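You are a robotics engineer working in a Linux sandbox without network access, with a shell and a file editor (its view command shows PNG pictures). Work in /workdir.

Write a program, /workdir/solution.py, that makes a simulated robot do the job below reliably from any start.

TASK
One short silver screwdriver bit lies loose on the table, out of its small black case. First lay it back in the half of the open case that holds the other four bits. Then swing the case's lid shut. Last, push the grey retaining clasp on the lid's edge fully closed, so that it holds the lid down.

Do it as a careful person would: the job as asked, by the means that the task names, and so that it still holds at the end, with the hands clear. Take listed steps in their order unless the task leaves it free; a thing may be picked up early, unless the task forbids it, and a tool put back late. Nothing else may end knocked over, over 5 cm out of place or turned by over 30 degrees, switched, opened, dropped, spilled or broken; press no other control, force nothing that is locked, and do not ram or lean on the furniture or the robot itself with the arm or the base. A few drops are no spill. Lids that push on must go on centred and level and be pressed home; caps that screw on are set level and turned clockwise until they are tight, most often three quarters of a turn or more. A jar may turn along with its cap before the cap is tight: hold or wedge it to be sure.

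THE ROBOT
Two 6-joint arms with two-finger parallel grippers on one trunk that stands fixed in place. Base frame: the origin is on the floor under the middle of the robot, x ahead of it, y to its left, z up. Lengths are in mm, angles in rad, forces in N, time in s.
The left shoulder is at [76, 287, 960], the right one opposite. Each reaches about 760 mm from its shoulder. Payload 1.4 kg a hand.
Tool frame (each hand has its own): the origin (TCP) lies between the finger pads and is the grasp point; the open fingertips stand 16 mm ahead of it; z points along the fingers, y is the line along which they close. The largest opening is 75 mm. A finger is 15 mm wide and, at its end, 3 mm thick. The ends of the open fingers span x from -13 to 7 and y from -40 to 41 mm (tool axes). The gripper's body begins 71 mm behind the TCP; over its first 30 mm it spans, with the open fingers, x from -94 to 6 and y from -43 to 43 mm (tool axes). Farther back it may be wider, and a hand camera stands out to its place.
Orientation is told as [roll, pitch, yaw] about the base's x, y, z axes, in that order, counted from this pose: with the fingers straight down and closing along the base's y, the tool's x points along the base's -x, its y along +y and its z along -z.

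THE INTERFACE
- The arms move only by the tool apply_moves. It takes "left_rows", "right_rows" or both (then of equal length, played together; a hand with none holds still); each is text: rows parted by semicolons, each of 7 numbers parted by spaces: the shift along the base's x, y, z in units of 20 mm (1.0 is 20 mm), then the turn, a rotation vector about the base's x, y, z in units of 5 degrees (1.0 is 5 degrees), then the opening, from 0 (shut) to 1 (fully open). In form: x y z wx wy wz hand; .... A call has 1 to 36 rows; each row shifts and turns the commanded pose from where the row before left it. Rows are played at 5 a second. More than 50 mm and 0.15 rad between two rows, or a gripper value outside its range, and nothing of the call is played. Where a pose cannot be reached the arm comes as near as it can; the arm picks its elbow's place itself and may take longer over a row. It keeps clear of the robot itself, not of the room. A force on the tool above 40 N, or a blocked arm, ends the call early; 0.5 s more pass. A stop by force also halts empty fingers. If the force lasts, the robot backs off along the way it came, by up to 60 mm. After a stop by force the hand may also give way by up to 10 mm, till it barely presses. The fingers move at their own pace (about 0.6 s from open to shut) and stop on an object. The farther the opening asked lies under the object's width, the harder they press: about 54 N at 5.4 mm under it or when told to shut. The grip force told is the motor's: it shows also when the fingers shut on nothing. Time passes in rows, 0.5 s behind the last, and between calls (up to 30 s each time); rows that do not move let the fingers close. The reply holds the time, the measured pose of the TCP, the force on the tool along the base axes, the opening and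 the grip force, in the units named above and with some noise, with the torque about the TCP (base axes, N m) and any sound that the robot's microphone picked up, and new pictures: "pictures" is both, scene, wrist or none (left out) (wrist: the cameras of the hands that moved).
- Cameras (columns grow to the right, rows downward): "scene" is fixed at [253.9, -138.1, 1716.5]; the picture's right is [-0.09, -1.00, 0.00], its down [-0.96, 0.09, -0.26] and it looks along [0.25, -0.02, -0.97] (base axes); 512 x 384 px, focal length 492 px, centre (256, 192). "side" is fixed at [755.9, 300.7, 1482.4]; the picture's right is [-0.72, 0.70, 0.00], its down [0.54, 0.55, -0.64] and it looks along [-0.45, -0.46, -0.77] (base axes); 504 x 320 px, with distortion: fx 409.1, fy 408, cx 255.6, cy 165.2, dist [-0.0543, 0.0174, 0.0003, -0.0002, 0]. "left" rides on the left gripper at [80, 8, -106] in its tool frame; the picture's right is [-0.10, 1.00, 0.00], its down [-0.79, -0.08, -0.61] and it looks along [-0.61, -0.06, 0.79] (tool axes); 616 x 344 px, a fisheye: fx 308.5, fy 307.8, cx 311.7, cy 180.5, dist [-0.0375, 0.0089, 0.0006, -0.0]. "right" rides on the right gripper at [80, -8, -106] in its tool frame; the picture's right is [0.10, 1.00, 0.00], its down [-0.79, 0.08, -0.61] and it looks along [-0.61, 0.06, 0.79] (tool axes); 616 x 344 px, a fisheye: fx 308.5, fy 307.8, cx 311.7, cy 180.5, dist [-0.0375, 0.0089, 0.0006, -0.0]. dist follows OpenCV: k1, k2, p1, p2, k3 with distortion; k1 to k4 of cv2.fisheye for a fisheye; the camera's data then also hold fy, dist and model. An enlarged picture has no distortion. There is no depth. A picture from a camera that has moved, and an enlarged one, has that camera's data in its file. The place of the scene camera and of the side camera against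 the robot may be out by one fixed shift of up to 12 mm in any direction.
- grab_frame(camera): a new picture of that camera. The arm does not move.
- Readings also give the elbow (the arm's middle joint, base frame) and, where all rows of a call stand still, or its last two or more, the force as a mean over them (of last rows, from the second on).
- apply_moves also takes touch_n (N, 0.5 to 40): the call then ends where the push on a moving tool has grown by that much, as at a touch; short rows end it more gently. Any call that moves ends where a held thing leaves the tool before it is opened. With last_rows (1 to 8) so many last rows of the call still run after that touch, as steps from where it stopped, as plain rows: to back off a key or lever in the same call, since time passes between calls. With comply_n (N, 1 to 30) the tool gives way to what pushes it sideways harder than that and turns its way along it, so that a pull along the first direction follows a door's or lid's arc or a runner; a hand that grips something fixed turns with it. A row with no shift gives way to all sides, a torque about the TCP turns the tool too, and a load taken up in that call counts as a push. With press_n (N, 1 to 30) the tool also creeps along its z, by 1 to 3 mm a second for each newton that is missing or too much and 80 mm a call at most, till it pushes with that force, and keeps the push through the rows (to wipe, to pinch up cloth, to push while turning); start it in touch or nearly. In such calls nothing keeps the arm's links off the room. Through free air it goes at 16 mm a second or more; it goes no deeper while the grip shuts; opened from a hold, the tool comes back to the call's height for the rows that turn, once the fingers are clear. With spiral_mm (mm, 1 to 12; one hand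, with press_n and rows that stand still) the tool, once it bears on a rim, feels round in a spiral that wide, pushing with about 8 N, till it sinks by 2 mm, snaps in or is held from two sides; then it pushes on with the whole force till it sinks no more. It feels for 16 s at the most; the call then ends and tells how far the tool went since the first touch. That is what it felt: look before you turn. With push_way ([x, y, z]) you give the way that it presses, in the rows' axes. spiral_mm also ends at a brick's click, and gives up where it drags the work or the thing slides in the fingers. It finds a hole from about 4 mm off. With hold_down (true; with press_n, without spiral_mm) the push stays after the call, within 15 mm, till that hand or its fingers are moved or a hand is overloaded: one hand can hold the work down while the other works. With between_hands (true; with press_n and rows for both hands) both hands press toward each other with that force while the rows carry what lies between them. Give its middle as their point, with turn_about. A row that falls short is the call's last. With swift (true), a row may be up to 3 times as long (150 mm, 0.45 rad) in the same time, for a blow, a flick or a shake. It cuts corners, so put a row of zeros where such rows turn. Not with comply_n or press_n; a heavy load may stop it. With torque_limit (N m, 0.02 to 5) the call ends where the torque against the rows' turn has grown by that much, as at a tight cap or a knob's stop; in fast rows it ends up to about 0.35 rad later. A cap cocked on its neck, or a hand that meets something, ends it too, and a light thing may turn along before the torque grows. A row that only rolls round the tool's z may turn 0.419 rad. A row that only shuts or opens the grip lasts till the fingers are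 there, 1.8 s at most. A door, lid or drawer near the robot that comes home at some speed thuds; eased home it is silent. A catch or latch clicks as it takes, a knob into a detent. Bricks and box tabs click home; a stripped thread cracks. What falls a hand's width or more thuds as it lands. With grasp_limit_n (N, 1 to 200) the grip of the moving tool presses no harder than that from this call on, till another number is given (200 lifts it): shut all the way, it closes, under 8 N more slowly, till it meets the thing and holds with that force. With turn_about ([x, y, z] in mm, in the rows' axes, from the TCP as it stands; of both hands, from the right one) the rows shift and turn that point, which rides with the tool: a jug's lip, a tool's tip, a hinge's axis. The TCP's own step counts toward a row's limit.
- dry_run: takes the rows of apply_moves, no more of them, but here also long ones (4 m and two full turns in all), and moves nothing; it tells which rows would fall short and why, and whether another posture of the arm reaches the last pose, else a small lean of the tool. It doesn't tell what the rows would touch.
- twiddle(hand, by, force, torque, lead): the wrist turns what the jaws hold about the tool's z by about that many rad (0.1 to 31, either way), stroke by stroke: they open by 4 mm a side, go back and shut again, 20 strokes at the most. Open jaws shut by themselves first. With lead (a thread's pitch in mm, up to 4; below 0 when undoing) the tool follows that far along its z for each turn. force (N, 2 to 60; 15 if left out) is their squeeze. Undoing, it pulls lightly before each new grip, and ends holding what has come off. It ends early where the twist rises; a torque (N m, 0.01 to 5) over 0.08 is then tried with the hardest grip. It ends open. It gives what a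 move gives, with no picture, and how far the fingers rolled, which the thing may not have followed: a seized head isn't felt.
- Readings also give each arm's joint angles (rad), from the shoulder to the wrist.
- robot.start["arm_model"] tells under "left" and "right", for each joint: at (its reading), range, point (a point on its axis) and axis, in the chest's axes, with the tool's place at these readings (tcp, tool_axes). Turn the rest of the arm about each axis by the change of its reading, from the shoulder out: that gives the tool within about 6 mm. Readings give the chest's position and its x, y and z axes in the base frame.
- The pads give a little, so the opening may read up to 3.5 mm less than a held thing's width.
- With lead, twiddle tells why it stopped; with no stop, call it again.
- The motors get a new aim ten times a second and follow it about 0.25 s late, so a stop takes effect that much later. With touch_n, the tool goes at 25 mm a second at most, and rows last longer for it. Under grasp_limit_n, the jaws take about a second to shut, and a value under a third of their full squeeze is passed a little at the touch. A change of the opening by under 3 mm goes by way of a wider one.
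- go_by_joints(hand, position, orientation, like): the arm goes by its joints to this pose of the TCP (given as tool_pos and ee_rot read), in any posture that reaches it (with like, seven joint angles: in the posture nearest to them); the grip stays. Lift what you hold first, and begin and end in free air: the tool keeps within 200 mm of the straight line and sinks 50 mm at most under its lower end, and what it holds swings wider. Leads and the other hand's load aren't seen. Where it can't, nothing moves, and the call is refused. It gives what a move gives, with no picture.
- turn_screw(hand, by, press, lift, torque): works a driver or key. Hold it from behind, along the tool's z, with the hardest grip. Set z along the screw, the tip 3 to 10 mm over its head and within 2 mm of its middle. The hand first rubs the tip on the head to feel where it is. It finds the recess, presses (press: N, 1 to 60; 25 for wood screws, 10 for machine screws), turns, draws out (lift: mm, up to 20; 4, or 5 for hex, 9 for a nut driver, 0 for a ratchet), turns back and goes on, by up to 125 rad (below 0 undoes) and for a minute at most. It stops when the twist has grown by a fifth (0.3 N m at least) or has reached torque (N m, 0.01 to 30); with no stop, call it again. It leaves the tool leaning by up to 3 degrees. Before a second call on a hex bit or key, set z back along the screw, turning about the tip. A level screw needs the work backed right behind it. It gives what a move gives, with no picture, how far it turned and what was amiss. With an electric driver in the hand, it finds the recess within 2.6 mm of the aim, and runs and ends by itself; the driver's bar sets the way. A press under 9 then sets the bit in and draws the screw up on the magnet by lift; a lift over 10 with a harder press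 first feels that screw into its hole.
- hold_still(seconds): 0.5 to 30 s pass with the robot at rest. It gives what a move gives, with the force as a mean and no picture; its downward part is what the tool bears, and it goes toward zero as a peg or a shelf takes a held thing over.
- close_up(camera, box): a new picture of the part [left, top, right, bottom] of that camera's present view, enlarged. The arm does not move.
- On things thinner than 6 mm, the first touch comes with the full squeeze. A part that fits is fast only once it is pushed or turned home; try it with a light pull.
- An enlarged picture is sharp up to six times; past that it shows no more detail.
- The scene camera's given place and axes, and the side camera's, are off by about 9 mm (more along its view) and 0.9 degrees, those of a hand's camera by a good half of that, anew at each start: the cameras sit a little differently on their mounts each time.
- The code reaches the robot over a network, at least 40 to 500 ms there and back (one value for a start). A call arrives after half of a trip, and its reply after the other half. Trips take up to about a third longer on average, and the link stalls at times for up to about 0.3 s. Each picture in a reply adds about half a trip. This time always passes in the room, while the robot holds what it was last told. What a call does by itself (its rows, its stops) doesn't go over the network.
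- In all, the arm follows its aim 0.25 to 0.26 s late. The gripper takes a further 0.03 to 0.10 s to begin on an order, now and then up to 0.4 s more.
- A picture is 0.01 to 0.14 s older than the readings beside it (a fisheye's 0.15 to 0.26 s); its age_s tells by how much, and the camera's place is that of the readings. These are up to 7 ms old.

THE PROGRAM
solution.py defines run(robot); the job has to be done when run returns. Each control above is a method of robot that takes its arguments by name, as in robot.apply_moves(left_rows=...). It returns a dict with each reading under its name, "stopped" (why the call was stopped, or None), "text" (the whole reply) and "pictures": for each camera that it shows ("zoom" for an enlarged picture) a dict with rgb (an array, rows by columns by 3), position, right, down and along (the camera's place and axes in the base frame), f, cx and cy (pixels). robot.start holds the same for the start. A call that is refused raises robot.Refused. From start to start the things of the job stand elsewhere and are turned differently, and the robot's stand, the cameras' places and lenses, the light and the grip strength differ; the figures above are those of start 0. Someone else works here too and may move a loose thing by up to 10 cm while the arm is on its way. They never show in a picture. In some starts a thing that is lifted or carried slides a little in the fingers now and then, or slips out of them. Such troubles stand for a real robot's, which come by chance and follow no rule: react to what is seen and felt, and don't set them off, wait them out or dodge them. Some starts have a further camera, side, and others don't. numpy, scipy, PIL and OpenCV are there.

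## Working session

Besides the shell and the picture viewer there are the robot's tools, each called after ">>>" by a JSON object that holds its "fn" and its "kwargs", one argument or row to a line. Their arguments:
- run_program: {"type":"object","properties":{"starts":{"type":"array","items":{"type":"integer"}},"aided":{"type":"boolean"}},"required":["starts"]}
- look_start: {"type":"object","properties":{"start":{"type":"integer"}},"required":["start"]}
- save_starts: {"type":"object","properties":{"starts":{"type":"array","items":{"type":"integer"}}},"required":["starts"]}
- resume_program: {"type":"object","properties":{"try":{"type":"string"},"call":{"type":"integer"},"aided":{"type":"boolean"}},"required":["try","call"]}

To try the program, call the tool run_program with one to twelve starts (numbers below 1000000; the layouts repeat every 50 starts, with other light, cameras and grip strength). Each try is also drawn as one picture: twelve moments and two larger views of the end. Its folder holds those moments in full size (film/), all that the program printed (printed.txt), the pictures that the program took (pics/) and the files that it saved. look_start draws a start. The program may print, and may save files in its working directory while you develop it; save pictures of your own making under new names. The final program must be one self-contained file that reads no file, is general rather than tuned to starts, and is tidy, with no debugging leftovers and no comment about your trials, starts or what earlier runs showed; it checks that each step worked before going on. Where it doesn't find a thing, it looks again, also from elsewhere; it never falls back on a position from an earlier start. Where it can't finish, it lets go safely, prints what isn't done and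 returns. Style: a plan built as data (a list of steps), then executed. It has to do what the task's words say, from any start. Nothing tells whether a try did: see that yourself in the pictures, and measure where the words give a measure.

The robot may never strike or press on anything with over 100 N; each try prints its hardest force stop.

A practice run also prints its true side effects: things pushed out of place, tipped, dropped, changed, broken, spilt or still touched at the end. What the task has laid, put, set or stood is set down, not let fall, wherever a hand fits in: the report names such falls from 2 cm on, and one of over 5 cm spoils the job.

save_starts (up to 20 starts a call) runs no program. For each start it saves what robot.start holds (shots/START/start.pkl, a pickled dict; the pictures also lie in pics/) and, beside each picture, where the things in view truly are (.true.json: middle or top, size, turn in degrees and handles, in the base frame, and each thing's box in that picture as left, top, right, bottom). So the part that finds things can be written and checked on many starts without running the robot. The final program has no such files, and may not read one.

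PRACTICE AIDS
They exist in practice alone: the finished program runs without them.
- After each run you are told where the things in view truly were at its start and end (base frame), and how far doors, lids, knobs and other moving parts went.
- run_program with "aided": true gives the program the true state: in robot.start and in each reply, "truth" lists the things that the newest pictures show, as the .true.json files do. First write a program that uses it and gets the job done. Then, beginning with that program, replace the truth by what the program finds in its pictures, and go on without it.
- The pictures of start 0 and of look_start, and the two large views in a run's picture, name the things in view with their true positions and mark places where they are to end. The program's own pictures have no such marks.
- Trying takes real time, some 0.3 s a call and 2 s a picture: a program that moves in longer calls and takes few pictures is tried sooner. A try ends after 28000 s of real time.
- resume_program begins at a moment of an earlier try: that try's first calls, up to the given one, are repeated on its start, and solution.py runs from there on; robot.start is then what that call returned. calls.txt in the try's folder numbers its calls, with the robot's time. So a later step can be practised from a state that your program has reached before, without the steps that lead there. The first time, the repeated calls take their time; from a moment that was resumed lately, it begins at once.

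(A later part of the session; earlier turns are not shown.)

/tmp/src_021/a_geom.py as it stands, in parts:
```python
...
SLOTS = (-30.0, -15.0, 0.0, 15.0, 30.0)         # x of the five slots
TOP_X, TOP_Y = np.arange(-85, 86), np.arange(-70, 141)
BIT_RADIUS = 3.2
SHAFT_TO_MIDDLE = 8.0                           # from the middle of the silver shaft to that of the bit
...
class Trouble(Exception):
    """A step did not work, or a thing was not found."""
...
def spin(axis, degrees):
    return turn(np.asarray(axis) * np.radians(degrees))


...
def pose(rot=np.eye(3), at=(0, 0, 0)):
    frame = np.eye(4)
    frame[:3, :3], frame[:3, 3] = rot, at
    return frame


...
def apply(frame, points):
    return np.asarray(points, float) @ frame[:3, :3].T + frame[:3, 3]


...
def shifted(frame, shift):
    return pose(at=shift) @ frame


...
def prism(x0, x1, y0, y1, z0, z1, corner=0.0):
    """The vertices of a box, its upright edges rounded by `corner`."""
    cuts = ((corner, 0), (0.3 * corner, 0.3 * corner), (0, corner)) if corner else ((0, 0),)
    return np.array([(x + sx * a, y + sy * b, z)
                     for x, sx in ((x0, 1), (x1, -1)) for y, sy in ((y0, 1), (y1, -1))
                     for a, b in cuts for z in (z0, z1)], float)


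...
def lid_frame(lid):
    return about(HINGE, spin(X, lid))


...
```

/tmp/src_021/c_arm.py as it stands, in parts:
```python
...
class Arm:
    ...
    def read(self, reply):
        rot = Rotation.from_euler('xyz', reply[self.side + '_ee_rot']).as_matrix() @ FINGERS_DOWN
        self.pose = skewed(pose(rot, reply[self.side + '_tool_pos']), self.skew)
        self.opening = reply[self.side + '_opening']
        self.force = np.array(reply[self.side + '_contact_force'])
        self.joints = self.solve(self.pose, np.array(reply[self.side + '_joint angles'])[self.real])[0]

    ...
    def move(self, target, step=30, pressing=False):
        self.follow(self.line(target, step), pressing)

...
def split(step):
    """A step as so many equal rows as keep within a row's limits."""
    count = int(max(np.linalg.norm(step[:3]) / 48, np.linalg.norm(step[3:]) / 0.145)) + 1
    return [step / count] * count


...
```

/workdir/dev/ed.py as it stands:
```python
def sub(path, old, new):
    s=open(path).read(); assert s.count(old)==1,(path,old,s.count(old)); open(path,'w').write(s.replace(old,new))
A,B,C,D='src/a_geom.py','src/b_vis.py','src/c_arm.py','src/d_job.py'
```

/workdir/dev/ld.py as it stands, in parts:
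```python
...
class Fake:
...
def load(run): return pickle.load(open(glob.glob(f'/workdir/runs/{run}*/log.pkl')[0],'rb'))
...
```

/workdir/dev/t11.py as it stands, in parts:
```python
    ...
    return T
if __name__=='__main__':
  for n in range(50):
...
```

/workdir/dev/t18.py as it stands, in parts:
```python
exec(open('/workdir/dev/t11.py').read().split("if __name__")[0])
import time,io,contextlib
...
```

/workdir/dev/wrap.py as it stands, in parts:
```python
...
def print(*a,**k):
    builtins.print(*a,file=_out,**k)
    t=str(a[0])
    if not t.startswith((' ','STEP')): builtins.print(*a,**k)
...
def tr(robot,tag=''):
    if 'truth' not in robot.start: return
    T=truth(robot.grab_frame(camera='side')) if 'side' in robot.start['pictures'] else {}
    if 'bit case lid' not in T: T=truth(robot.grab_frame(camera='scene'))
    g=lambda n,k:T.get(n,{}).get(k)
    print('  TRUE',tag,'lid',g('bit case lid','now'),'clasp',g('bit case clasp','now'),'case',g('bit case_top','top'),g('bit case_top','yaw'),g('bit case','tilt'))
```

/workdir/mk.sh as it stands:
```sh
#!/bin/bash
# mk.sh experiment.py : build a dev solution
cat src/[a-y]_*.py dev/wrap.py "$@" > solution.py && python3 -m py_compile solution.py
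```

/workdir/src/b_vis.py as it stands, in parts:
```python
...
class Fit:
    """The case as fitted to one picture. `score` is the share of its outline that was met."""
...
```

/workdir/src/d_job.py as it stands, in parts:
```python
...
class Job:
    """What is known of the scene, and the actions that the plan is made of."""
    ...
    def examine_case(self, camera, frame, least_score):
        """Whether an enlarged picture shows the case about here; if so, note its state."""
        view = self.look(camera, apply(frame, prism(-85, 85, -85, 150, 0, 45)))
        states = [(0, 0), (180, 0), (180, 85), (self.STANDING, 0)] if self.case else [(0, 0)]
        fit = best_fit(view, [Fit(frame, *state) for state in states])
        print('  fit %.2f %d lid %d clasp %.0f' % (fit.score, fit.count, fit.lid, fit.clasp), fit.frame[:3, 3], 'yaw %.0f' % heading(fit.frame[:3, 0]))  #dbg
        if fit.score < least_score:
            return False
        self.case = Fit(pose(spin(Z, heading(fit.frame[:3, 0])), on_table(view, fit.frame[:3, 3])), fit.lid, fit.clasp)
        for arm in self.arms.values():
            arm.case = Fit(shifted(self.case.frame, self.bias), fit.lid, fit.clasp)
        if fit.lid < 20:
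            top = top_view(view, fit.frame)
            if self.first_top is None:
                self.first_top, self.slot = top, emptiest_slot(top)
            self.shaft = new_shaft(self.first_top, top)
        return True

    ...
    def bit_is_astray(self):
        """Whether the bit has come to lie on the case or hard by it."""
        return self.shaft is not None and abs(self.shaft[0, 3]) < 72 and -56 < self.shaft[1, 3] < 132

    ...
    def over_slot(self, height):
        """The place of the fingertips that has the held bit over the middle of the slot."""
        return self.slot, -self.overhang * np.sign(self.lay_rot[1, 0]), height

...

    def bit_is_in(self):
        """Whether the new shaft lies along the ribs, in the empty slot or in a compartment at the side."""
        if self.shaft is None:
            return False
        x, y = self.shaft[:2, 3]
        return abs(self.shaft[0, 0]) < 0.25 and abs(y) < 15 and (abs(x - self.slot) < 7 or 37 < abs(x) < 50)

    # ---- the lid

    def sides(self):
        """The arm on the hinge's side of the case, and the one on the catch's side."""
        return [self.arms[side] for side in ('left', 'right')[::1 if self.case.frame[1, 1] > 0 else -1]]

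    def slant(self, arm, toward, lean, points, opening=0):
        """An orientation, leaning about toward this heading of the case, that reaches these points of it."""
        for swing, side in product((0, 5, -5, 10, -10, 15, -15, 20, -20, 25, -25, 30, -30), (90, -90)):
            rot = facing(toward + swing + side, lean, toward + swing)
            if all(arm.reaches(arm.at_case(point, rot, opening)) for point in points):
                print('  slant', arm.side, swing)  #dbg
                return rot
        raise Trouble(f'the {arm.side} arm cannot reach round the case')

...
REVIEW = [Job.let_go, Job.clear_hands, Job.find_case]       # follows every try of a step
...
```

>>> {"fn": "run_program", "kwargs": {
  "starts": [16,4,10],
  "aided": true
}}

```text
start 16: the program ran to its end; ended at 340 s after 237 calls; force stops 0; side effects: bit was pushed out of place; bit was pushed out of place; picture: runs/022_start16/film.png
truly, at the start (base frame, mm): narrow slotted bit middle [287.0, -63.0, 803.0], turned -166.0 degrees; bit case top [450.0, 0.0, 803.0], turned -90.0 degrees; bit case lid middle [450.0, 69.0, 805.0], turned to -0.0 degrees (shut 180.0, open 0.0); bit case clasp middle [450.0, 114.0, 815.0], turned to -0.0 degrees (shut 90.0, open 0.0); small cross-head bit middle [435.0, 0.0, 807.0], turned -90.0 degrees; wide slotted bit middle [450.0, 0.0, 807.0], turned -90.0 degrees; bit case middle [450.0, -2.0, 809.0], turned -90.0 degrees; large cross-head bit middle [465.0, 0.0, 807.0], turned -90.0 degrees; hex bit middle [480.0, 0.0, 807.0], turned -90.0 degrees; ash test board middle [640.0, 320.0, 821.0], turned 0.0 degrees; guitar tone knob middle [620.0, -283.0, 853.0], turned to 150.0 degrees (shut 0.0, open 300.0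)
truly, at the end (base frame, mm): narrow slotted bit middle [438.0, 2.0, 807.0], turned 90.0 degrees; bit case top [450.0, 2.0, 803.0], turned -90.0 degrees; bit case lid middle [450.0, 71.0, 805.0], turned to -0.0 degrees (shut 180.0, open 0.0); bit case clasp middle [450.0, 116.0, 815.0], turned to -0.0 degrees (shut 90.0, open 0.0); sanding block middle [580.0, 460.0, 815.0], turned -10.0 degrees; ash test board middle [640.0, 320.0, 821.0], turned 0.0 degrees; guitar tone knob middle [620.0, -283.0, 853.0], turned to 150.0 degrees (shut 0.0, open 300.0); guitar volume knob middle [648.0, -299.0, 853.0], turned to 0.0 degrees (shut 0.0, open 300.0); pickup selector switch middle [677.0, -313.0, 858.0], turned to -28.0 degrees (shut -28.0, open 28.0); yellow felt pad middle [670.0, 540.0, 823.0], turned -90.0 degrees; small cross-head bit middle [431.0, 3.0, 808.0], turned -90.0 degrees; wide slotted bit middle [448.0, 2.0, 807.0], turned -91.0 degrees; large cross-head bit middle [463.0, 1.0, 807.0], turned -92.0 degrees; bit case middle [450.0, 0.0, 809.0], turned -90.0 degrees; hex bit middle [478.0, 1.0, 807.0], turned -92.0 degrees; white felt pad middle [750.0, 450.0, 823.0], turned -90.0 degrees
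truly, parts that move: bit case lid turns from 180 (shut) to 0 (open) degrees: -0 at the start, -0 to -0 on the way, -0 at the end; bit case clasp turns from 90 (shut) to 0 (open) degrees: -0 at the start, -0 to -0 on the way, -0 at the end; guitar tone knob turns from 0 (shut) to 300 (open) degrees: 150 at the start, 150 to 150 on the way, 150 at the end; guitar volume knob turns from 0 (shut) to 300 (open) degrees: 0 at the start, 0 to 0 on the way, 0 at the end; pickup selector switch turns from -28 (shut) to 28 (open) degrees: -28 at the start, -28 to -28 on the way, -28 at the end
lay the bit in the case: the bit is not between the fingers
lay the bit in the case: the bit is not between the fingers
lay the bit in the case: the bit is not between the fingers
lay the bit in the case: the bit is not between the fingers
lay the bit in the case: the bit is not between the fingers
lay the bit in the case: the bit is not between the fingers
Not done: lay the bit in the case

start 4: the program ran to its end; ended at 224 s after 164 calls; force stops 0; side effects: none; picture: runs/022_start4/film.png
truly, at the start (base frame, mm): narrow slotted bit middle [518.0, -181.0, 803.0], turned 147.0 degrees; bit case top [500.0, 0.0, 803.0], turned -90.0 degrees; bit case lid middle [500.0, 69.0, 805.0], turned to -0.0 degrees (shut 180.0, open 0.0); bit case clasp middle [500.0, 114.0, 815.0], turned to -0.0 degrees (shut 90.0, open 0.0); small cross-head bit middle [485.0, 0.0, 807.0], turned -90.0 degrees; wide slotted bit middle [500.0, 0.0, 807.0], turned -90.0 degrees; bit case middle [500.0, -2.0, 809.0], turned -90.0 degrees; large cross-head bit middle [515.0, 0.0, 807.0], turned -90.0 degrees; hex bit middle [530.0, 0.0, 807.0], turned -90.0 degrees
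truly, at the end (base frame, mm): narrow slotted bit middle [466.0, 2.0, 807.0], turned -90.0 degrees; bit case top [499.0, 0.0, 803.0], turned -90.0 degrees; bit case lid middle [499.0, 69.0, 805.0], turned to 0.0 degrees (shut 180.0, open 0.0); bit case clasp middle [498.0, 115.0, 815.0], turned to -0.0 degrees (shut 90.0, open 0.0); sanding block middle [630.0, 460.0, 815.0], turned -10.0 degrees; ash test board middle [690.0, 320.0, 821.0], turned 0.0 degrees; guitar tone knob middle [670.0, -283.0, 853.0], turned to 150.0 degrees (shut 0.0, open 300.0); guitar volume knob middle [698.0, -299.0, 853.0], turned to 0.0 degrees (shut 0.0, open 300.0); pickup selector switch middle [727.0, -313.0, 858.0], turned to -28.0 degrees (shut -28.0, open 28.0); yellow felt pad middle [720.0, 540.0, 823.0], turned -90.0 degrees; small cross-head bit middle [484.0, 1.0, 807.0], turned -91.0 degrees; wide slotted bit middle [499.0, 0.0, 807.0], turned -90.0 degrees; bit case middle [499.0, -1.0, 809.0], turned -90.0 degrees; large cross-head bit middle [514.0, 0.0, 807.0], turned -90.0 degrees; hex bit middle [529.0, 0.0, 807.0], turned -90.0 degrees; large screwdriver middle [820.0, -518.0, 817.0], turned 24.0 degrees
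truly, parts that move: bit case lid turns from 180 (shut) to 0 (open) degrees: -0 at the start, -0 to -0 on the way, 0 at the end; bit case clasp turns from 90 (shut) to 0 (open) degrees: -0 at the start, -0 to -0 on the way, -0 at the end; guitar tone knob turns from 0 (shut) to 300 (open) degrees: 150 at the start, 150 to 150 on the way, 150 at the end; guitar volume knob turns from 0 (shut) to 300 (open) degrees: 0 at the start, 0 to 0 on the way, 0 at the end; pickup selector switch turns from -28 (shut) to 28 (open) degrees: -28 at the start, -28 to -28 on the way, -28 at the end
lay the bit in the case: the right arm cannot reach that far
Done: the bit is in the case, the lid is shut and the clasp is closed.

start 10: the program ran to its end; ended at 85 s after 64 calls; force stops 0; side effects: none; picture: runs/022_start10/film.png
truly, at the start (base frame, mm): narrow slotted bit middle [403.0, -123.0, 803.0], turned -112.0 degrees; bit case top [550.0, -50.0, 803.0], turned -90.0 degrees; bit case lid middle [550.0, 19.0, 805.0], turned to -0.0 degrees (shut 180.0, open 0.0); bit case clasp middle [550.0, 64.0, 815.0], turned to -0.0 degrees (shut 90.0, open 0.0); small cross-head bit middle [535.0, -50.0, 807.0], turned -90.0 degrees; wide slotted bit middle [550.0, -50.0, 807.0], turned -90.0 degrees; bit case middle [550.0, -52.0, 809.0], turned -90.0 degrees; large cross-head bit middle [565.0, -50.0, 807.0], turned -90.0 degrees; hex bit middle [580.0, -50.0, 807.0], turned -90.0 degrees
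truly, at the end (base frame, mm): narrow slotted bit middle [521.0, -49.0, 807.0], turned -87.0 degrees; bit case top [552.0, -51.0, 803.0], turned -90.0 degrees; bit case lid middle [552.0, 18.0, 805.0], turned to 0.0 degrees (shut 180.0, open 0.0); bit case clasp middle [552.0, 64.0, 815.0], turned to -0.0 degrees (shut 90.0, open 0.0); sanding block middle [680.0, 410.0, 815.0], turned -10.0 degrees; guitar tone knob middle [720.0, -333.0, 853.0], turned to 150.0 degrees (shut 0.0, open 300.0); ash test board middle [740.0, 270.0, 821.0], turned 0.0 degrees; guitar volume knob middle [748.0, -349.0, 853.0], turned to 0.0 degrees (shut 0.0, open 300.0); small cross-head bit middle [538.0, -50.0, 807.0], turned -90.0 degrees; bit case middle [552.0, -52.0, 809.0], turned -90.0 degrees; yellow felt pad middle [770.0, 490.0, 823.0], turned -90.0 degrees; wide slotted bit middle [553.0, -50.0, 807.0], turned -90.0 degrees; large cross-head bit middle [567.0, -50.0, 807.0], turned -90.0 degrees; hex bit middle [583.0, -50.0, 807.0], turned -90.0 degrees
truly, parts that move: bit case lid turns from 180 (shut) to 0 (open) degrees: -0 at the start, -0 to -0 on the way, 0 at the end; bit case clasp turns from 90 (shut) to 0 (open) degrees: -0 at the start, -0 to -0 on the way, -0 at the end; guitar tone knob turns from 0 (shut) to 300 (open) degrees: 150 at the start, 150 to 150 on the way, 150 at the end; guitar volume knob turns from 0 (shut) to 300 (open) degrees: 0 at the start, 0 to 0 on the way, 0 at the end
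Done: the bit is in the case, the lid is shut and the clasp is closed.
```

```bash
cd /workdir && for s in 16 4 10; do echo == $s; grep -E "DROP|TRUE|new shaft|^lay|hold|plan" runs/022_start$s/dbg.txt | uniq | grep -v "hold [56]\.\|hold 4\.[5-9]" | sed 's/array//; s/\.0\b//g' | cut -c1-170; done
```

```text
== 16
  new shaft 0.15 None
  TRUE case [450.   0. 800.] -90 [('narrow ', [-163, -63, 3], -166, 0)]
  plan right 0 0 0 90
  DROP -61 0 0
  new shaft 0.60 (([-62.,   7.]), 87)
  TRUE case [450.   0. 800.] -90 [('narrow ', [-60, -2, 3], -92, 0)]
  plan right 0 0 -5 90
  hold 0.1
lay the bit in the case: the bit is not between the fingers
  new shaft 0.15 None
  TRUE case [452.   0. 800.] -90 [('narrow ', [-96, 55, 3], -92, 0)]
  plan right 0 0 -5 90
  plan right 10 0 0 90
  DROP -52 0 35
  new shaft 0.67 (([-64.,   1.]), 99)
  TRUE case [452.   0. 800.] -90 [('narrow ', [-61, -7, 3], -79, 60)]
  plan right 0 0 -5 90
  DROP -20 70 10
  new shaft 0.68 (([-10.,  86.]), 177)
  TRUE case [452.   0. 800.] -90 [('narrow ', [-2, 85, 7], -1, 60)]
  plan right 20 5 0 90
  DROP -8 0 0
  new shaft 0.44 (([-11.,  -8.]), 87)
  TRUE case [452.   1. 800.] -90 [('narrow ', [-12, 0, 9], 90, 117)]
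  plan right 10 0 0 90
  hold 0.1
lay the bit in the case: the bit is not between the fingers
  new shaft 0.47 (([-21.,   8.]), 90)
  TRUE case [452.   2. 800.] -90 [('narrow ', [-12, 0, 7], 90, 124)]
  plan right 10 0 0 90
  hold 0
lay the bit in the case: the bit is not between the fingers
  new shaft 0.48 (([-21.,   8.]), 90)
  TRUE case [452.   2. 800.] -90 [('narrow ', [-12, 0, 7], 90, 120)]
  plan right 10 0 0 90
  hold 0.1
lay the bit in the case: the bit is not between the fingers
  new shaft 0.48 (([-21.,   9.]), 90)
  TRUE case [451.   2. 800.] -90 [('narrow ', [-12, 0, 7], 90, 121)]
  plan right 10 0 0 90
  hold 0
lay the bit in the case: the bit is not between the fingers
  new shaft 0.45 (([-20.,   9.]), 90)
  TRUE case [450.   2. 800.] -90 [('narrow ', [-12, 0, 7], 90, 130)]
  plan right 10 0 0 90
  hold 0.1
lay the bit in the case: the bit is not between the fingers
  new shaft 0.47 (([-20.,   9.]), 90)
  TRUE case [450.   2. 800.] -90 [('narrow ', [-12, 0, 7], 90, 132)]
== 4
  new shaft 0.15 None
  TRUE case [500.   0. 800.] -90 [('narrow ', [18, -181, 3], 147, 0)]
  plan right 10 0 -5 90
  DROP -22 0 -40
  new shaft 0.46 (([-16.,   1.]), 45)
  TRUE case [500.   0. 800.] -90 [('narrow ', [-22, -6, 13], -135, 56)]
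  plan right 20 0 0 90
  DROP -58 -25 40
  new shaft 0.77 (([-65., -27.]), 117)
  TRUE case [500.   0. 800.] -90 [('narrow ', [-61, -32, 3], -64, 0)]
  plan right 0 0 -10 90
  hold 7
lay the bit in the case: the right arm cannot reach that far
  new shaft 0.74 (([-69., -29.]), 117)
  TRUE case [501.   0. 800.] -89 [('narrow ', [-64, -35, 3], -64, 0)]
  plan right 0 0 -10 90
  DROP -52 0 0
  new shaft 0.56 (([-51.,  10.]), 90)
  TRUE case [501.   0. 800.] -89 [('narrow ', [-52, -1, 21], -89, 0)]
  plan right 10 0 -5 90
  new shaft 0.55 (([-32.,  10.]), 90)
  TRUE case [499.   0. 800.] -90 [('narrow ', [-33, 2, 7], -90, 0)]
== 10
  new shaft 0.15 None
  TRUE case [550. -50. 800.] -90 [('narrow ', [-147, -73, 3], -112, 0)]
  plan right 0 0 -15 90
  DROP -30 12 0
  new shaft 0.65 (([-27.,  17.]), 81)
  TRUE case [550. -50. 800.] -90 [('narrow ', [-30, 9, 13], -92, 21)]
  plan right 10 15 -10 90
  DROP -22 0 0
  new shaft 0.56 (([-33.,   9.]), 93)
  TRUE case [552. -51. 800.] -90 [('narrow ', [-31, 2, 7], -87, 0)]
```

```bash
cd /workdir && python3 - <<'EOF'
exec(open('dev/ld.py').read())
for run in ('022_start16','022_start4','022_start10'):
    log=load(run); last=None
    for n,(name,a,r) in enumerate(log):
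        if name=='grab_frame' and a['camera']=='scene':
            T=[(t['name'][:5],t['centre'],t['yaw'],t.get('tilt')) for t in r['truth'] if t['name'].endswith(' bit') and t['name'][0]!='n']
            s=' '.join('%s %d,%d,%d y%d t%d|'%(k,*c,y,t) for k,c,y,t in sorted(T))
            if s!=last: print(run[-2:],n,s)
            last=s
EOF
cat runs/022_start16/printed.txt | tail -3; ls runs/022_start16
```

```text
16 5 hex b 480,0,807 y-90 t0| large 465,0,807 y-90 t0| small 435,0,807 y-90 t0| wide  450,0,807 y-90 t0|
16 37 large 465,0,807 y-90 t0| small 435,0,807 y-90 t0| wide  450,0,807 y-90 t0|
16 59 large 466,0,807 y-90 t0| small 436,0,807 y-90 t0| wide  451,0,807 y-90 t0|
16 154 hex b 481,1,807 y-90 t0| large 466,1,807 y-90 t0| small 434,1,807 y-91 t0| wide  451,1,807 y-90 t0|
16 172 hex b 480,1,807 y-91 t0| large 465,1,807 y-91 t0| small 434,2,808 y-90 t30| wide  450,2,807 y-90 t60|
16 188 hex b 480,1,807 y-92 t0| large 465,1,807 y-91 t0| small 433,2,808 y-90 t30| wide  450,2,807 y-90 t60|
16 204 hex b 479,1,807 y-92 t0| large 464,1,807 y-91 t0| small 432,2,808 y-90 t30| wide  448,2,807 y-91 t60|
16 221 hex b 478,1,807 y-92 t0| large 463,1,807 y-92 t0| small 432,3,808 y-90 t41| wide  448,2,807 y-91 t60|
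16 237 hex b 478,1,807 y-92 t0| large 463,1,807 y-92 t0| small 431,3,808 y-90 t40| wide  448,2,807 y-91 t60|
t4 5 hex b 530,0,807 y-90 t0| large 515,0,807 y-90 t0| small 485,0,807 y-90 t0| wide  500,0,807 y-90 t0|
t4 64 hex b 530,0,807 y-90 t0| large 515,0,807 y-90 t0| small 486,1,807 y-91 t0| wide  500,0,807 y-90 t0|
t4 89 hex b 531,0,807 y-90 t0| large 516,0,807 y-90 t0| small 487,1,807 y-90 t0| wide  501,0,807 y-90 t0|
t4 164 hex b 529,0,807 y-90 t0| large 514,0,807 y-90 t0| small 484,1,807 y-91 t0| wide  499,0,807 y-90 t0|
10 5 hex b 580,-50,807 y-90 t0| large 565,-50,807 y-90 t0| small 535,-50,807 y-90 t0| wide  550,-50,807 y-90 t0|
10 64 hex b 583,-50,807 y-90 t0| large 567,-50,807 y-90 t0| small 538,-50,807 y-90 t0| wide  553,-50,807 y-90 t0|
lay the bit in the case: the bit is not between the fingers
lay the bit in the case: the bit is not between the fingers
Not done: lay the bit in the case
calls.txt
dbg.txt
film
film.png
fits.pkl
log.pkl
pics
printed.txt
solution.py
```

```bash
cd /workdir; grep -B12 -A2 "cannot reach" runs/022_start4/dbg.txt | cut -c1-140; grep -B14 -A2 -m1 "not between" runs/022_start16/dbg.txt | cut -c1-140; python3 - <<'EOF'
exec(open('dev/ld.py').read())
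log=load('022_start4')
for n in range(72,90):
    name,a,r=log[n]
    if name=='apply_moves': print(n,len(a.get('right_rows','').split(';')),r['right_tool_pos'],r['right_ee_rot'],r['right_joint angles'],r['right_opening'])
print(np.array(log[0][2]['arm_model']['right']['range']).round(2).tolist())
EOF
```

```text
  plan right 0 0 -10 90
  right sees 0.94 161 lid 0 clasp 1 tip [-33.3   0.2  56.6] skew [-2.2  0.7 -1.4]
  right sees 0.96 246 lid 0 clasp 1 tip [-64.2 -26.5  52.2] skew [-2.5  0.6 -1. ]
  right sees 0.92 181 lid 0 clasp -0 tip [-64.6 -27.9  23.4] skew [-2.7  0.3 -1.2]
    touch [431.4 -17.3 815.8] [1.1 0.1 1.3]
    touch [431.4 -18.9 805.3] [-5.5 -4.1 -0.1]
    touch [431.4 -18.4 800.6] [-1.7 -1.   3.9]
    touch [431.5 -18.4 800.4] [2.8 2.8 6.4]
  hold 5.8
  hold 5.8
  hold 7.0
  held: prior -1.5 -1 shaft -2.9 (0.48) beyond 0.22
lay the bit in the case: the right arm cannot reach that far
  fit 1.00 254 lid 0 clasp -0 [514.4 -16.5 789.9] yaw -0
  new shaft 0.74 (array([-69., -29.]), 117)
  fit 0.97 267 lid 0 clasp -1 [443.   -4.4 788. ] yaw -0
  new shaft 0.60 (array([-62.,   7.]), 87)
  TRUE case [450.   0. 800.] -90.0 [('narrow ', [-60.0, -2.0, 3.0], -92.0, 0)]
STEP lay the bit in the case
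  plan right 0 0 -5 90
  right sees 0.82 149 lid 0 clasp 0 tip [-27.8   1.4  61.7] skew [-1.3 -1.7 -1.2]
  right sees 1.00 192 lid 0 clasp 1 tip [-59.4   4.5  57.3] skew [-1.3 -1.9 -1. ]
  right sees 0.85 154 lid 0 clasp -0 tip [-61.2   9.8  24.7] skew [-1.6 -2.2 -1.2]
  right sees 0.86 157 lid 0 clasp -1 tip [-64.1   8.4  23.5] skew [-1.8 -2.4 -1. ]
  right sees 0.87 155 lid 0 clasp -0 tip [-62.9   7.   23.8] skew [-1.8 -2.2 -0.9]
    touch [388.2   9.7 821. ] [0.3 1.6 0.5]
    touch [387.6  11.4 819.2] [-2.2 -2.1  4.2]
    touch [388.9  10.2 819.1] [0.1 1.9 3.6]
  hold 0.1
lay the bit in the case: the bit is not between the fingers
  fit 0.96 265 lid 0 clasp -1 [445.3  -4.5 787.9] yaw -0
  new shaft 0.15 None
72 4 [431.3, -17.9, 831.8] [-0.023, -0.033, 2.045] [0.731, 0.874, 0.0, 1.159, 1.077, 1.545, -1.312] 12.9
73 4 [431.4, -19.5, 821.3] [-0.019, -0.031, 2.039] [0.728, 0.887, 0.0, 1.182, 1.045, 1.545, -1.309] 12.9
74 4 [431.4, -19.0, 816.6] [-0.019, -0.031, 2.044] [0.73, 0.894, 0.0, 1.189, 1.033, 1.545, -1.312] 12.8
75 4 [431.5, -19.0, 816.4] [-0.019, -0.031, 2.044] [0.73, 0.894, 0.0, 1.189, 1.031, 1.545, -1.312] 12.8
76 3 [433.0, -17.8, 816.3] [-0.028, -0.033, 2.044] [0.73, 0.894, 0.0, 1.189, 1.025, 1.546, -1.312] 5.8
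77 7 [431.8, -20.0, 846.1] [-0.014, -0.03, 2.042] [0.728, 0.869, 0.0, 1.114, 1.14, 1.546, -1.314] 5.8
78 9 [399.3, 8.2, 848.5] [-0.157, -0.043, 1.576] [0.834, 0.801, 0.0, 1.232, 0.969, 1.656, -0.745] 7.0
80 1 [399.3, 8.3, 848.6] [-0.157, -0.044, 1.578] [0.834, 0.801, 0.0, 1.232, 0.969, 1.656, -0.745] 5.7
81 9 [432.9, -21.3, 849.8] [-0.022, -0.027, 2.044] [0.726, 0.857, 0.0, 1.122, 1.134, 1.552, -1.316] 5.7
82 1 [432.7, -19.5, 849.6] [-0.024, -0.026, 2.045] [0.73, 0.859, 0.0, 1.119, 1.133, 1.552, -1.314] 5.7
83 7 [430.5, -19.4, 819.3] [-0.024, -0.029, 2.045] [0.731, 0.881, 0.0, 1.199, 1.031, 1.548, -1.312] 5.7
84 3 [428.3, -20.4, 817.6] [-0.012, -0.032, 2.039] [0.731, 0.885, 0.0, 1.199, 1.037, 1.545, -1.307] 12.4
85 8 [429.8, -19.8, 861.7] [-0.025, -0.035, 2.039] [0.73, 0.836, 0.0, 1.108, 1.166, 1.543, -1.307] 12.4
86 4 [429.8, -19.4, 895.9] [-0.029, -0.039, 2.041] [0.73, 0.817, 0.0, 1.005, 1.281, 1.543, -1.309] 12.4
87 23 [367.6, -412.4, 909.0] [0.038, -0.178, 0.018] [-0.353, 0.257, 0.0, 1.803, 0.93, 1.471, -0.365] 54.9
[[-2.58, 3.02], [-1.54, 2.06], [0.0, 0.0], [0.03, 3.05], [-1.54, 1.54], [0.03, 3.11], [-2.06, 2.06]]
```

```bash
cd /workdir && cat > dev/t42.py <<'EOF'
exec(open('dev/ld.py').read())
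tot=0
for d in sorted(glob.glob('/workdir/runs/0[12][0-9]_*')):
    if int(d.split('/')[-1][:3])<int(sys.argv[1]): continue
    try: log=pickle.load(open(d+'/log.pkl','rb'))
    except: continue
    seq=[]; 
    for n,(name,a,r) in enumerate(log+[('apply_moves',{'right_rows':'1'},{})]):
        if name!='apply_moves': continue
        s='right' if 'right_rows' in a else 'left'
        g=float(a[s+'_rows'].split(';')[0].split()[-1])*75
        if g==0 and (r[s+'_opening']>3 or seq): seq.append((n,r[s+'_opening'],r[s+'_grip_force']))
        elif seq:
            o=np.array(seq); tot+=1
            if np.ptp(o[:,1])>1.0 or np.ptp(o[:,2])>8: print(d.split('/')[-1],[(n,x,round(f)) for n,x,f in seq if abs(x-np.median(o[:,1]))>.7 or abs(f-np.median(o[:,2]))>6],'median',np.median(o[:,1:],0),seq[0][0],seq[-1][0])
            seq=[]
print(tot)
EOF
python3 dev/t42.py 13; for f in runs/019*/dbg.txt runs/02*/dbg.txt; do echo -n "${f:5:12}: "; grep "held:" $f | sed -E 's/.*prior ([-0-9.]+) ([-0-9]+) shaft ([-0-9.]+) \(([-0-9.]+)\) beyond ([-0-9.]+)/\1,\2>\3(\4,\5)/' | tr '\n' ' '; echo; done | cut -c1-170
```

```text
022_start4 [(78, 7.0, 0)] median [ 5.7 53. ] 76 83
60
019_start102: 2.5,1>-4.8(0.66,0.17) 3.2,1>-4.8(0.66,0.18) 3.2,1>-4.8(0.74,0.19) 
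019_start109: -6.7,-1>4.6(0.31,0.95) -3.4,-1>4.6(0.40,0.57) -3.4,-1>4.6(0.42,0.13) 
019_start110: 4.1,1>-3.4(0.39,0.22) 4.6,1>-3.4(0.36,0.26) 4.6,1>-3.4(0.58,0.27) 
019_start111: 0.9,1>-5.6(0.36,0.16) 2.4,1>-5.9(0.31,0.18) 2.1,1>-5.9(0.47,0.19) 
019_start113: -6.9,-1>3.6(0.34,0.93) -4.4,-1>3.6(0.41,0.34) -4.4,-1>3.6(0.41,0.14) 
020_start120: -4.2,-1>6.0(0.34,1.03) -2.0,-1>6.1(0.36,0.12) -1.9,-1>6.2(0.35,0.19) 
020_start121: -3.8,-1>6.0(0.39,0.89) -2.0,-1>6.0(0.41,0.10) -2.0,-1>6.1(0.40,0.11) 
020_start122: -9.0,-1>-0.9(0.61,0.99) -8.9,-1>-0.8(0.71,0.12) -8.8,-1>-0.8(0.69,0.13) 
020_start123: 5.7,1>-2.0(0.61,0.18) 6.0,1>-2.0(0.55,0.21) 6.0,1>-2.1(0.72,0.22) 
020_start124: -4.1,-1>3.4(0.64,0.91) -4.6,-1>3.2(0.65,0.50) -4.8,-1>3.4(0.67,0.10) 
020_start125: -11.8,-1>-2.5(0.72,0.93) -10.5,-1>-2.5(0.76,0.17) -10.5,-1>-2.5(0.74,0.11) 
020_start126: 3.7,1>-3.6(0.46,0.23) 4.4,1>-3.6(0.39,0.29) 4.4,1>-3.6(0.59,0.29) 
020_start127: 1.8,1>-3.5(0.23,0.13) 4.5,1>-3.5(0.21,0.13) 4.5,1>-3.4(0.30,0.13) 
020_start128: -4.9,-1>3.8(0.33,0.95) -4.2,-1>3.8(0.37,0.11) -4.2,-1>3.8(0.35,0.15) 
020_start129: 2.0,1>-4.5(0.44,0.19) 3.5,1>-4.5(0.51,0.20) 3.5,1>-4.6(0.54,0.20) 
020_start130: 3.5,1>-3.5(0.58,0.22) 4.5,1>-3.5(0.53,0.22) 4.5,1>-3.6(0.70,0.22) 
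020_start131: -0.6,1>-7.5(0.38,0.22) 0.5,1>-7.6(0.32,0.24) 0.4,1>-7.6(0.49,0.24) 
021_start132: 
021_start133: 1.8,1>-5.5(0.73,0.20) 2.5,1>-5.6(0.67,0.24) 2.4,1>-5.6(0.81,0.24) 
021_start134: -4.5,-1>4.5(0.38,1.02) -3.5,-1>4.5(0.42,0.12) -3.5,-1>4.6(0.41,0.14) 
021_start135: -7.3,-1>1.4(0.43,0.95) -6.6,-1>1.4(0.49,0.20) -6.6,-1>1.4(0.48,0.12) 
021_start136: -5.1,-1>4.2(0.37,0.97) -3.8,-1>4.2(0.53,0.12) -3.8,-1>4.2(0.53,0.13) 
021_start137: 0.2,1>-5.4(0.22,0.19) 2.6,1>-5.6(0.25,0.20) 2.4,1>-5.6(0.42,0.20) 
021_start138: -4.7,-1>5.0(0.38,0.86) -3.0,-1>5.0(0.45,0.19) -3.0,-1>5.0(0.48,0.23) 
021_start139: -11.2,-1>-0.1(0.23,0.91) -8.1,-1>-0.2(0.36,0.66) -8.2,-1>-0.1(0.48,0.12) 
022_start10/: 6.5,1>-1.1(0.47,0.21) -1.8,-1>2.6(0.16,0.18) 
022_start16/: 4.5,1>-2.2(0.36,0.25) 3.8,1>-1.9(0.41,0.20) 0.0,-1>-0.6(0.40,0.21) 0.5,1>3.9(0.43,0.97) 
022_start4/d: 3.5,1>-4.4(0.40,0.22) -1.8,-1>-2.0(0.37,0.18) -1.5,-1>-2.9(0.48,0.22) 1.2,-1>-0.8(0.42,0.22) -2.1,-1>11.0(0.06,0.99) -2.1,-1>20.6(0.20,0.27) 12.6,-1>20.6(0.
```

```bash
cd /workdir && for f in runs/019*/dbg.txt runs/02[01]*/dbg.txt; do echo -n "${f:14:3}:"; grep "new shaft" $f | grep -v None | sed -E 's/.*shaft ([0-9.]+) \(array\(\[(.*)\]\), (.*)\)/\1 \2 \3/; s/\.,/,/; s/\. / /; s/ +/ /g' | uniq | tr '\n' '|'; echo -n "  "; done | fold -w 200; echo; python3 - <<'EOF'
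exec(open('dev/ed.py').read())
s=open(D).read()
a=s.index('    def bit_is_in(self):'); b=s.index('    # ---- the lid')
s=s[:a]+'''    def bit_is_in(self):
        """Whether the new shaft, and the dark tip beyond it, lie within the walls round the other bits."""
        if self.shaft is None or self.lay_rot is None:
            return False
        tipward = self.tipward * np.sign(self.shaft[:3, 0] @ self.lay_rot[:, 0])
        ends = apply(self.shaft, np.outer(SHAFT_TO_MIDDLE + np.array([-25, 25]), tipward * X))
        return (np.abs(ends[:, :2]) < (52, 33.5)).all()

'''+s[b:]
open(D,'w').write(s)
sub(D,'''        """The place of the fingertips that has the held bit over the middle of the slot."""
        return self.slot, -self''','''        """The place of the fingertips that has the held bit over the slot, a little away from the other bits."""
        return self.slot + np.sign(self.slot), -self''')
EOF
```

```text
102:0.72 -33, 8 90|  109:0.61 -29, -9 90|  110:0.57 -30, 8 90|  111:0.63 -27, 5 93|  113:0.63 -29, -9 90|  120:0.59 -30, -9 90|  121:0.46 -32, -8 87|  122:0.57 -32, -9 90|  123:0.43 -33, 6 90|  124:0.
53 -32, -10 90|  125:0.62 -31, -8 87|  126:0.78 -31, 8 93|  127:0.56 -31, 8 90|  128:0.46 -28, -9 90|  129:0.27 -85, 80 24|0.49 -29, -7 90|  130:0.57 -32, 6 90|  131:0.70 -30, 7 87|  132:  133:0.59 -3
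3, 7 90|  134:0.61 -29, -9 90|  135:0.47 -28, -11 90|  136:0.51 -30, -8 90|  137:0.73 -31, 7 90|  138:0.60 -31, -9 90|  139:0.56 -31, -10 90|  
```

```bash
cd /workdir && python3 - <<'EOF'
exec(open('dev/ed.py').read())
sub(A,"np.arange(-85, 86), np.arange(-70, 141)","np.arange(-100, 101), np.arange(-85, 156)")
sub(D,"prism(-85, 85, -85, 150, 0, 45)","prism(-95, 95, -85, 150, 0, 45)")
sub(D,"abs(self.shaft[0, 3]) < 72 and -56 < self.shaft[1, 3] < 132","abs(self.shaft[0, 3]) < 80 and -62 < self.shaft[1, 3] < 136")
EOF
cat > dev/e22.py <<'EOF'

_sc,_sb=Job.shows_case,Job.shows_bit
Job.shows_case=lambda job,cam: cam in job.arms and _sc(job,cam)
Job.shows_bit=lambda job,cam: cam in job.arms and _sb(job,cam)
EOF
./mk.sh dev/e22.py
```

```text
(no output)
```

>>> {"fn": "run_program", "kwargs": {
  "starts": [132,15],
  "aided": true
}}

```text
start 132: the program ran to its end; ended at 132 s after 65 calls; force stops 0; side effects: none; picture: runs/023_start132/film.png
truly, at the start (base frame, mm): narrow slotted bit middle [426.0, -7.0, 803.0], turned 77.0 degrees; bit case top [550.0, 50.0, 803.0], turned -90.0 degrees; bit case lid middle [550.0, 119.0, 805.0], turned to -0.0 degrees (shut 180.0, open 0.0); bit case clasp middle [550.0, 164.0, 815.0], turned to -0.0 degrees (shut 90.0, open 0.0); small cross-head bit middle [535.0, 50.0, 807.0], turned -90.0 degrees; wide slotted bit middle [550.0, 50.0, 807.0], turned -90.0 degrees; bit case middle [550.0, 48.0, 809.0], turned -90.0 degrees; large cross-head bit middle [565.0, 50.0, 807.0], turned -90.0 degrees; hex bit middle [580.0, 50.0, 807.0], turned -90.0 degrees
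truly, at the end (base frame, mm): narrow slotted bit middle [520.0, 50.0, 807.0], turned 91.0 degrees; bit case top [549.0, 50.0, 803.0], turned -90.0 degrees; bit case lid middle [549.0, 119.0, 805.0], turned to -0.0 degrees (shut 180.0, open 0.0); bit case clasp middle [549.0, 164.0, 815.0], turned to -0.0 degrees (shut 90.0, open 0.0); sanding block middle [680.0, 510.0, 815.0], turned -10.0 degrees; small cross-head bit middle [534.0, 50.0, 807.0], turned -90.0 degrees; ash test board middle [740.0, 370.0, 821.0], turned 0.0 degrees; wide slotted bit middle [549.0, 50.0, 807.0], turned -90.0 degrees; bit case middle [548.0, 48.0, 809.0], turned -90.0 degrees; large cross-head bit middle [564.0, 50.0, 807.0], turned -90.0 degrees; hex bit middle [579.0, 50.0, 807.0], turned -90.0 degrees; guitar tone knob middle [720.0, -233.0, 853.0], turned to 150.0 degrees (shut 0.0, open 300.0); guitar volume knob middle [748.0, -249.0, 853.0], turned to 0.0 degrees (shut 0.0, open 300.0); pickup selector switch middle [778.0, -263.0, 858.0], turned to -28.0 degrees (shut -28.0, open 28.0)
truly, parts that move: bit case lid turns from 180 (shut) to 0 (open) degrees: -0 at the start, -0 to -0 on the way, -0 at the end; bit case clasp turns from 90 (shut) to 0 (open) degrees: -0 at the start, -0 to -0 on the way, -0 at the end; guitar tone knob turns from 0 (shut) to 300 (open) degrees: 150 at the start, 150 to 150 on the way, 150 at the end; guitar volume knob turns from 0 (shut) to 300 (open) degrees: 0 at the start, 0 to 0 on the way, 0 at the end; pickup selector switch turns from -28 (shut) to 28 (open) degrees: -28 at the start, -28 to -28 on the way, -28 at the end
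swing the lid shut: the right arm cannot reach round the case
swing the lid shut: the right arm cannot reach round the case
swing the lid shut: the right arm cannot reach round the case
swing the lid shut: the right arm cannot reach round the case
Not done: swing the lid shut; push the clasp closed

start 15: the program ran to its end; ended at 204 s after 128 calls; force stops 0; side effects: none; picture: runs/023_start15/film.png
truly, at the start (base frame, mm): narrow slotted bit middle [428.0, -325.0, 803.0], turned -50.0 degrees; bit case top [450.0, -50.0, 803.0], turned -90.0 degrees; bit case lid middle [450.0, 19.0, 805.0], turned to -0.0 degrees (shut 180.0, open 0.0); bit case clasp middle [450.0, 64.0, 815.0], turned to -0.0 degrees (shut 90.0, open 0.0); small cross-head bit middle [435.0, -50.0, 807.0], turned -90.0 degrees; wide slotted bit middle [450.0, -50.0, 807.0], turned -90.0 degrees; bit case middle [450.0, -52.0, 809.0], turned -90.0 degrees; large cross-head bit middle [465.0, -50.0, 807.0], turned -90.0 degrees; hex bit middle [480.0, -50.0, 807.0], turned -90.0 degrees; guitar tone knob middle [620.0, -333.0, 853.0], turned to 150.0 degrees (shut 0.0, open 300.0); guitar volume knob middle [648.0, -349.0, 853.0], turned to 0.0 degrees (shut 0.0, open 300.0)
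truly, at the end (base frame, mm): narrow slotted bit middle [416.0, -54.0, 808.0], turned 92.0 degrees; bit case top [449.0, -52.0, 803.0], turned -88.0 degrees; bit case lid middle [449.0, -52.0, 831.0], turned to 180.0 degrees (shut 180.0, open 0.0); bit case clasp middle [451.0, -86.0, 810.0], turned to 90.0 degrees (shut 90.0, open 0.0); sanding block middle [580.0, 410.0, 815.0], turned -10.0 degrees; guitar tone knob middle [620.0, -333.0, 853.0], turned to 150.0 degrees (shut 0.0, open 300.0); guitar volume knob middle [648.0, -349.0, 853.0], turned to 0.0 degrees (shut 0.0, open 300.0); ash test board middle [640.0, 270.0, 821.0], turned 0.0 degrees; pickup selector switch middle [677.0, -363.0, 858.0], turned to -28.0 degrees (shut -28.0, open 28.0); yellow felt pad middle [670.0, 490.0, 823.0], turned -90.0 degrees; bit case middle [450.0, -54.0, 809.0], turned -88.0 degrees; white felt pad middle [750.0, 400.0, 823.0], turned -90.0 degrees; large screwdriver middle [770.0, -568.0, 817.0], turned 24.0 degrees; grey felt pad middle [780.0, 480.0, 823.0], turned -90.0 degrees; diagonal pliers middle [742.0, -628.0, 805.0], turned -131.0 degrees
truly, parts that move: bit case lid turns from 180 (shut) to 0 (open) degrees: -0 at the start, -0 to 180 on the way, 180 at the end; bit case clasp turns from 90 (shut) to 0 (open) degrees: -0 at the start, -0 to 90.2 on the way, 90 at the end; guitar tone knob turns from 0 (shut) to 300 (open) degrees: 150 at the start, 150 to 150 on the way, 150 at the end; guitar volume knob turns from 0 (shut) to 300 (open) degrees: 0 at the start, 0 to 0 on the way, 0 at the end; pickup selector switch turns from -28 (shut) to 28 (open) degrees: -28 at the start, -28 to -28 on the way, -28 at the end
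Done: the bit is in the case, the lid is shut and the clasp is closed.
```

```bash
cd /workdir && grep -E "case|fit|bit (right|left)|plan" runs/023_start132/dbg.txt | cut -c1-130 | head -24; cat > dev/t43.py <<'EOF'
exec(open('/workdir/dev/t11.py').read().split("if __name__")[0])
import io,contextlib
st=pickle.load(open('shots/32/start.pkl','rb'))
for c in ((550,50),(560,60),(570,60),(570,75),(585,80),(570,-65),(430,-70),(430,70)):
  for z in (-8,8):
    J=Job(Fake(st)); J.case=Fit(pose(at=(*c,800+z)),0,0); J.slot=-30; J.bit=pose(spin(Z,77),(c[0]-120,c[1]-60,803))
    for a in J.arms.values(): a.case=J.case
    o=io.StringIO(); L,R=J.sides()
    with contextlib.redirect_stdout(o):
      for f in (J.choose_grasp,lambda:J.slant(R,90,50,[apply(lid_frame(140),(20,114,17)),(20,-48,5)]),lambda:J.slant(L,-90,50,[apply(lid_frame(a),(-23,113,11)) for a in range(0,136,15)],40),lambda:J.slant(L,-90,45,[(5,10,35),(5,30,70)]),lambda:J.slant(R,90,45,[(22,-30,5),(10,-75,55)])):
        try: f()
        except Trouble as e: print(' FAIL')
    print(c,z,o.getvalue().replace('\n','').replace('slant',''))
EOF
python3 dev/t43.py
```

```text
STEP find the case
  case right [0.7]
  fit 0.99 335 lid 0 clasp 0 [520.6  65.1 783.9] yaw 4
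STEP lay the bit in the case
  bit right 0.43 [395.2  -8.3 803.2] 80.0
  plan right 0 0 -20 90
  plan right 10 0 -30 90
  fit 0.99 352 lid 0 clasp 0 [522.5  73.1 807.2] yaw 4
swing the lid shut: the right arm cannot reach round the case
  fit 0.99 351 lid 0 clasp 0 [522.7  73.  807. ] yaw 4
swing the lid shut: the right arm cannot reach round the case
  fit 0.99 356 lid 0 clasp 0 [522.6  73.4 806.9] yaw 4
swing the lid shut: the right arm cannot reach round the case
  fit 0.99 353 lid 0 clasp 0 [522.6  73.2 807.2] yaw 4
swing the lid shut: the right arm cannot reach round the case
  fit 0.99 353 lid 0 clasp 0 [522.9  73.3 806.8] yaw 4
(550, 50) -8   plan right 10 0 -25 90   right -15   left 5   left 10   right -20
(550, 50) 8   plan right 10 0 -25 90   right -20   left 5   left 15   right -20
(560, 60) -8   plan right 10 0 -30 90   right -20   left 10   left 15   right -25
(560, 60) 8   plan right 10 0 -30 90   right -20   left 10   left 15   right -25
(570, 60) -8   plan right 10 0 -30 90   right -25   left 10   left 20   right -25
(570, 60) 8   plan right 10 0 -30 90   right -25   left 10   left 20   right -25
(570, 75) -8   plan right 10 0 -35 90   right -25   left 10   left 20   right -30
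(570, 75) 8   plan right 10 0 -35 90   right -25   left 10   left 20   right -30
(585, 80) -8   plan right 20 0 -30 90   right -30   left 15   left 20 FAIL
(585, 80) 8   plan right 20 0 -30 90   right -30   left 15   left 25 FAIL
(570, -65) -8   plan right 0 0 -15 90   right -20   left 20   left 25   right -20
(570, -65) 8   plan right 0 0 -15 90   right -20   left 20   left 25   right -20
(430, -70) -8   plan right 0 0 0 90   right 0   left 0   left 0   right 0
(430, -70) 8   plan right 0 0 0 90   right 0   left 0   left 0   right 0
(430, 70) -8   plan right 10 0 -5 90   right 0   left 0   left 0   right 0
(430, 70) 8   plan right 10 0 -5 90   right 0   left 0   left 0   right 0
```

```bash
cd /workdir && python3 - <<'EOF'
exec(open('dev/ed.py').read())
sub(D,"for swing, side in product((0, 5, -5, 10, -10, 15, -15, 20, -20, 25, -25, 30, -30), (90, -90)):","for swing, side in product(sorted(range(-45, 46, 5), key=abs), (90, -90)):")
EOF
cat > dev/e23.py <<'EOF'

_la=Job.lid_angle; _n=[0]
def lid_angle(job,arm,guesses):
    a=_la(job,arm,guesses)
    far=job.case.frame[0,3]>520
    if _n[0]==0 and guesses==(105,):
        _n[0]=1
        if far:
            rot=arm.case.frame[:3,:3].T@arm.pose[:3,:3]
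            arm.move(shifted(arm.pose,(0,-9,-3)),2); tr(job.robot,'nudged')
        raise Trouble('test: stop at 108')
    if _n[0]==1 and len(guesses)==3 and a>126 and not far: _n[0]=2; raise Trouble('test: stop on catcher')
    return a
Job.lid_angle=lid_angle
REVIEW.append(lambda job: tr(job.robot,'review'))
EOF
./mk.sh dev/e23.py
```

```text
(no output)
```

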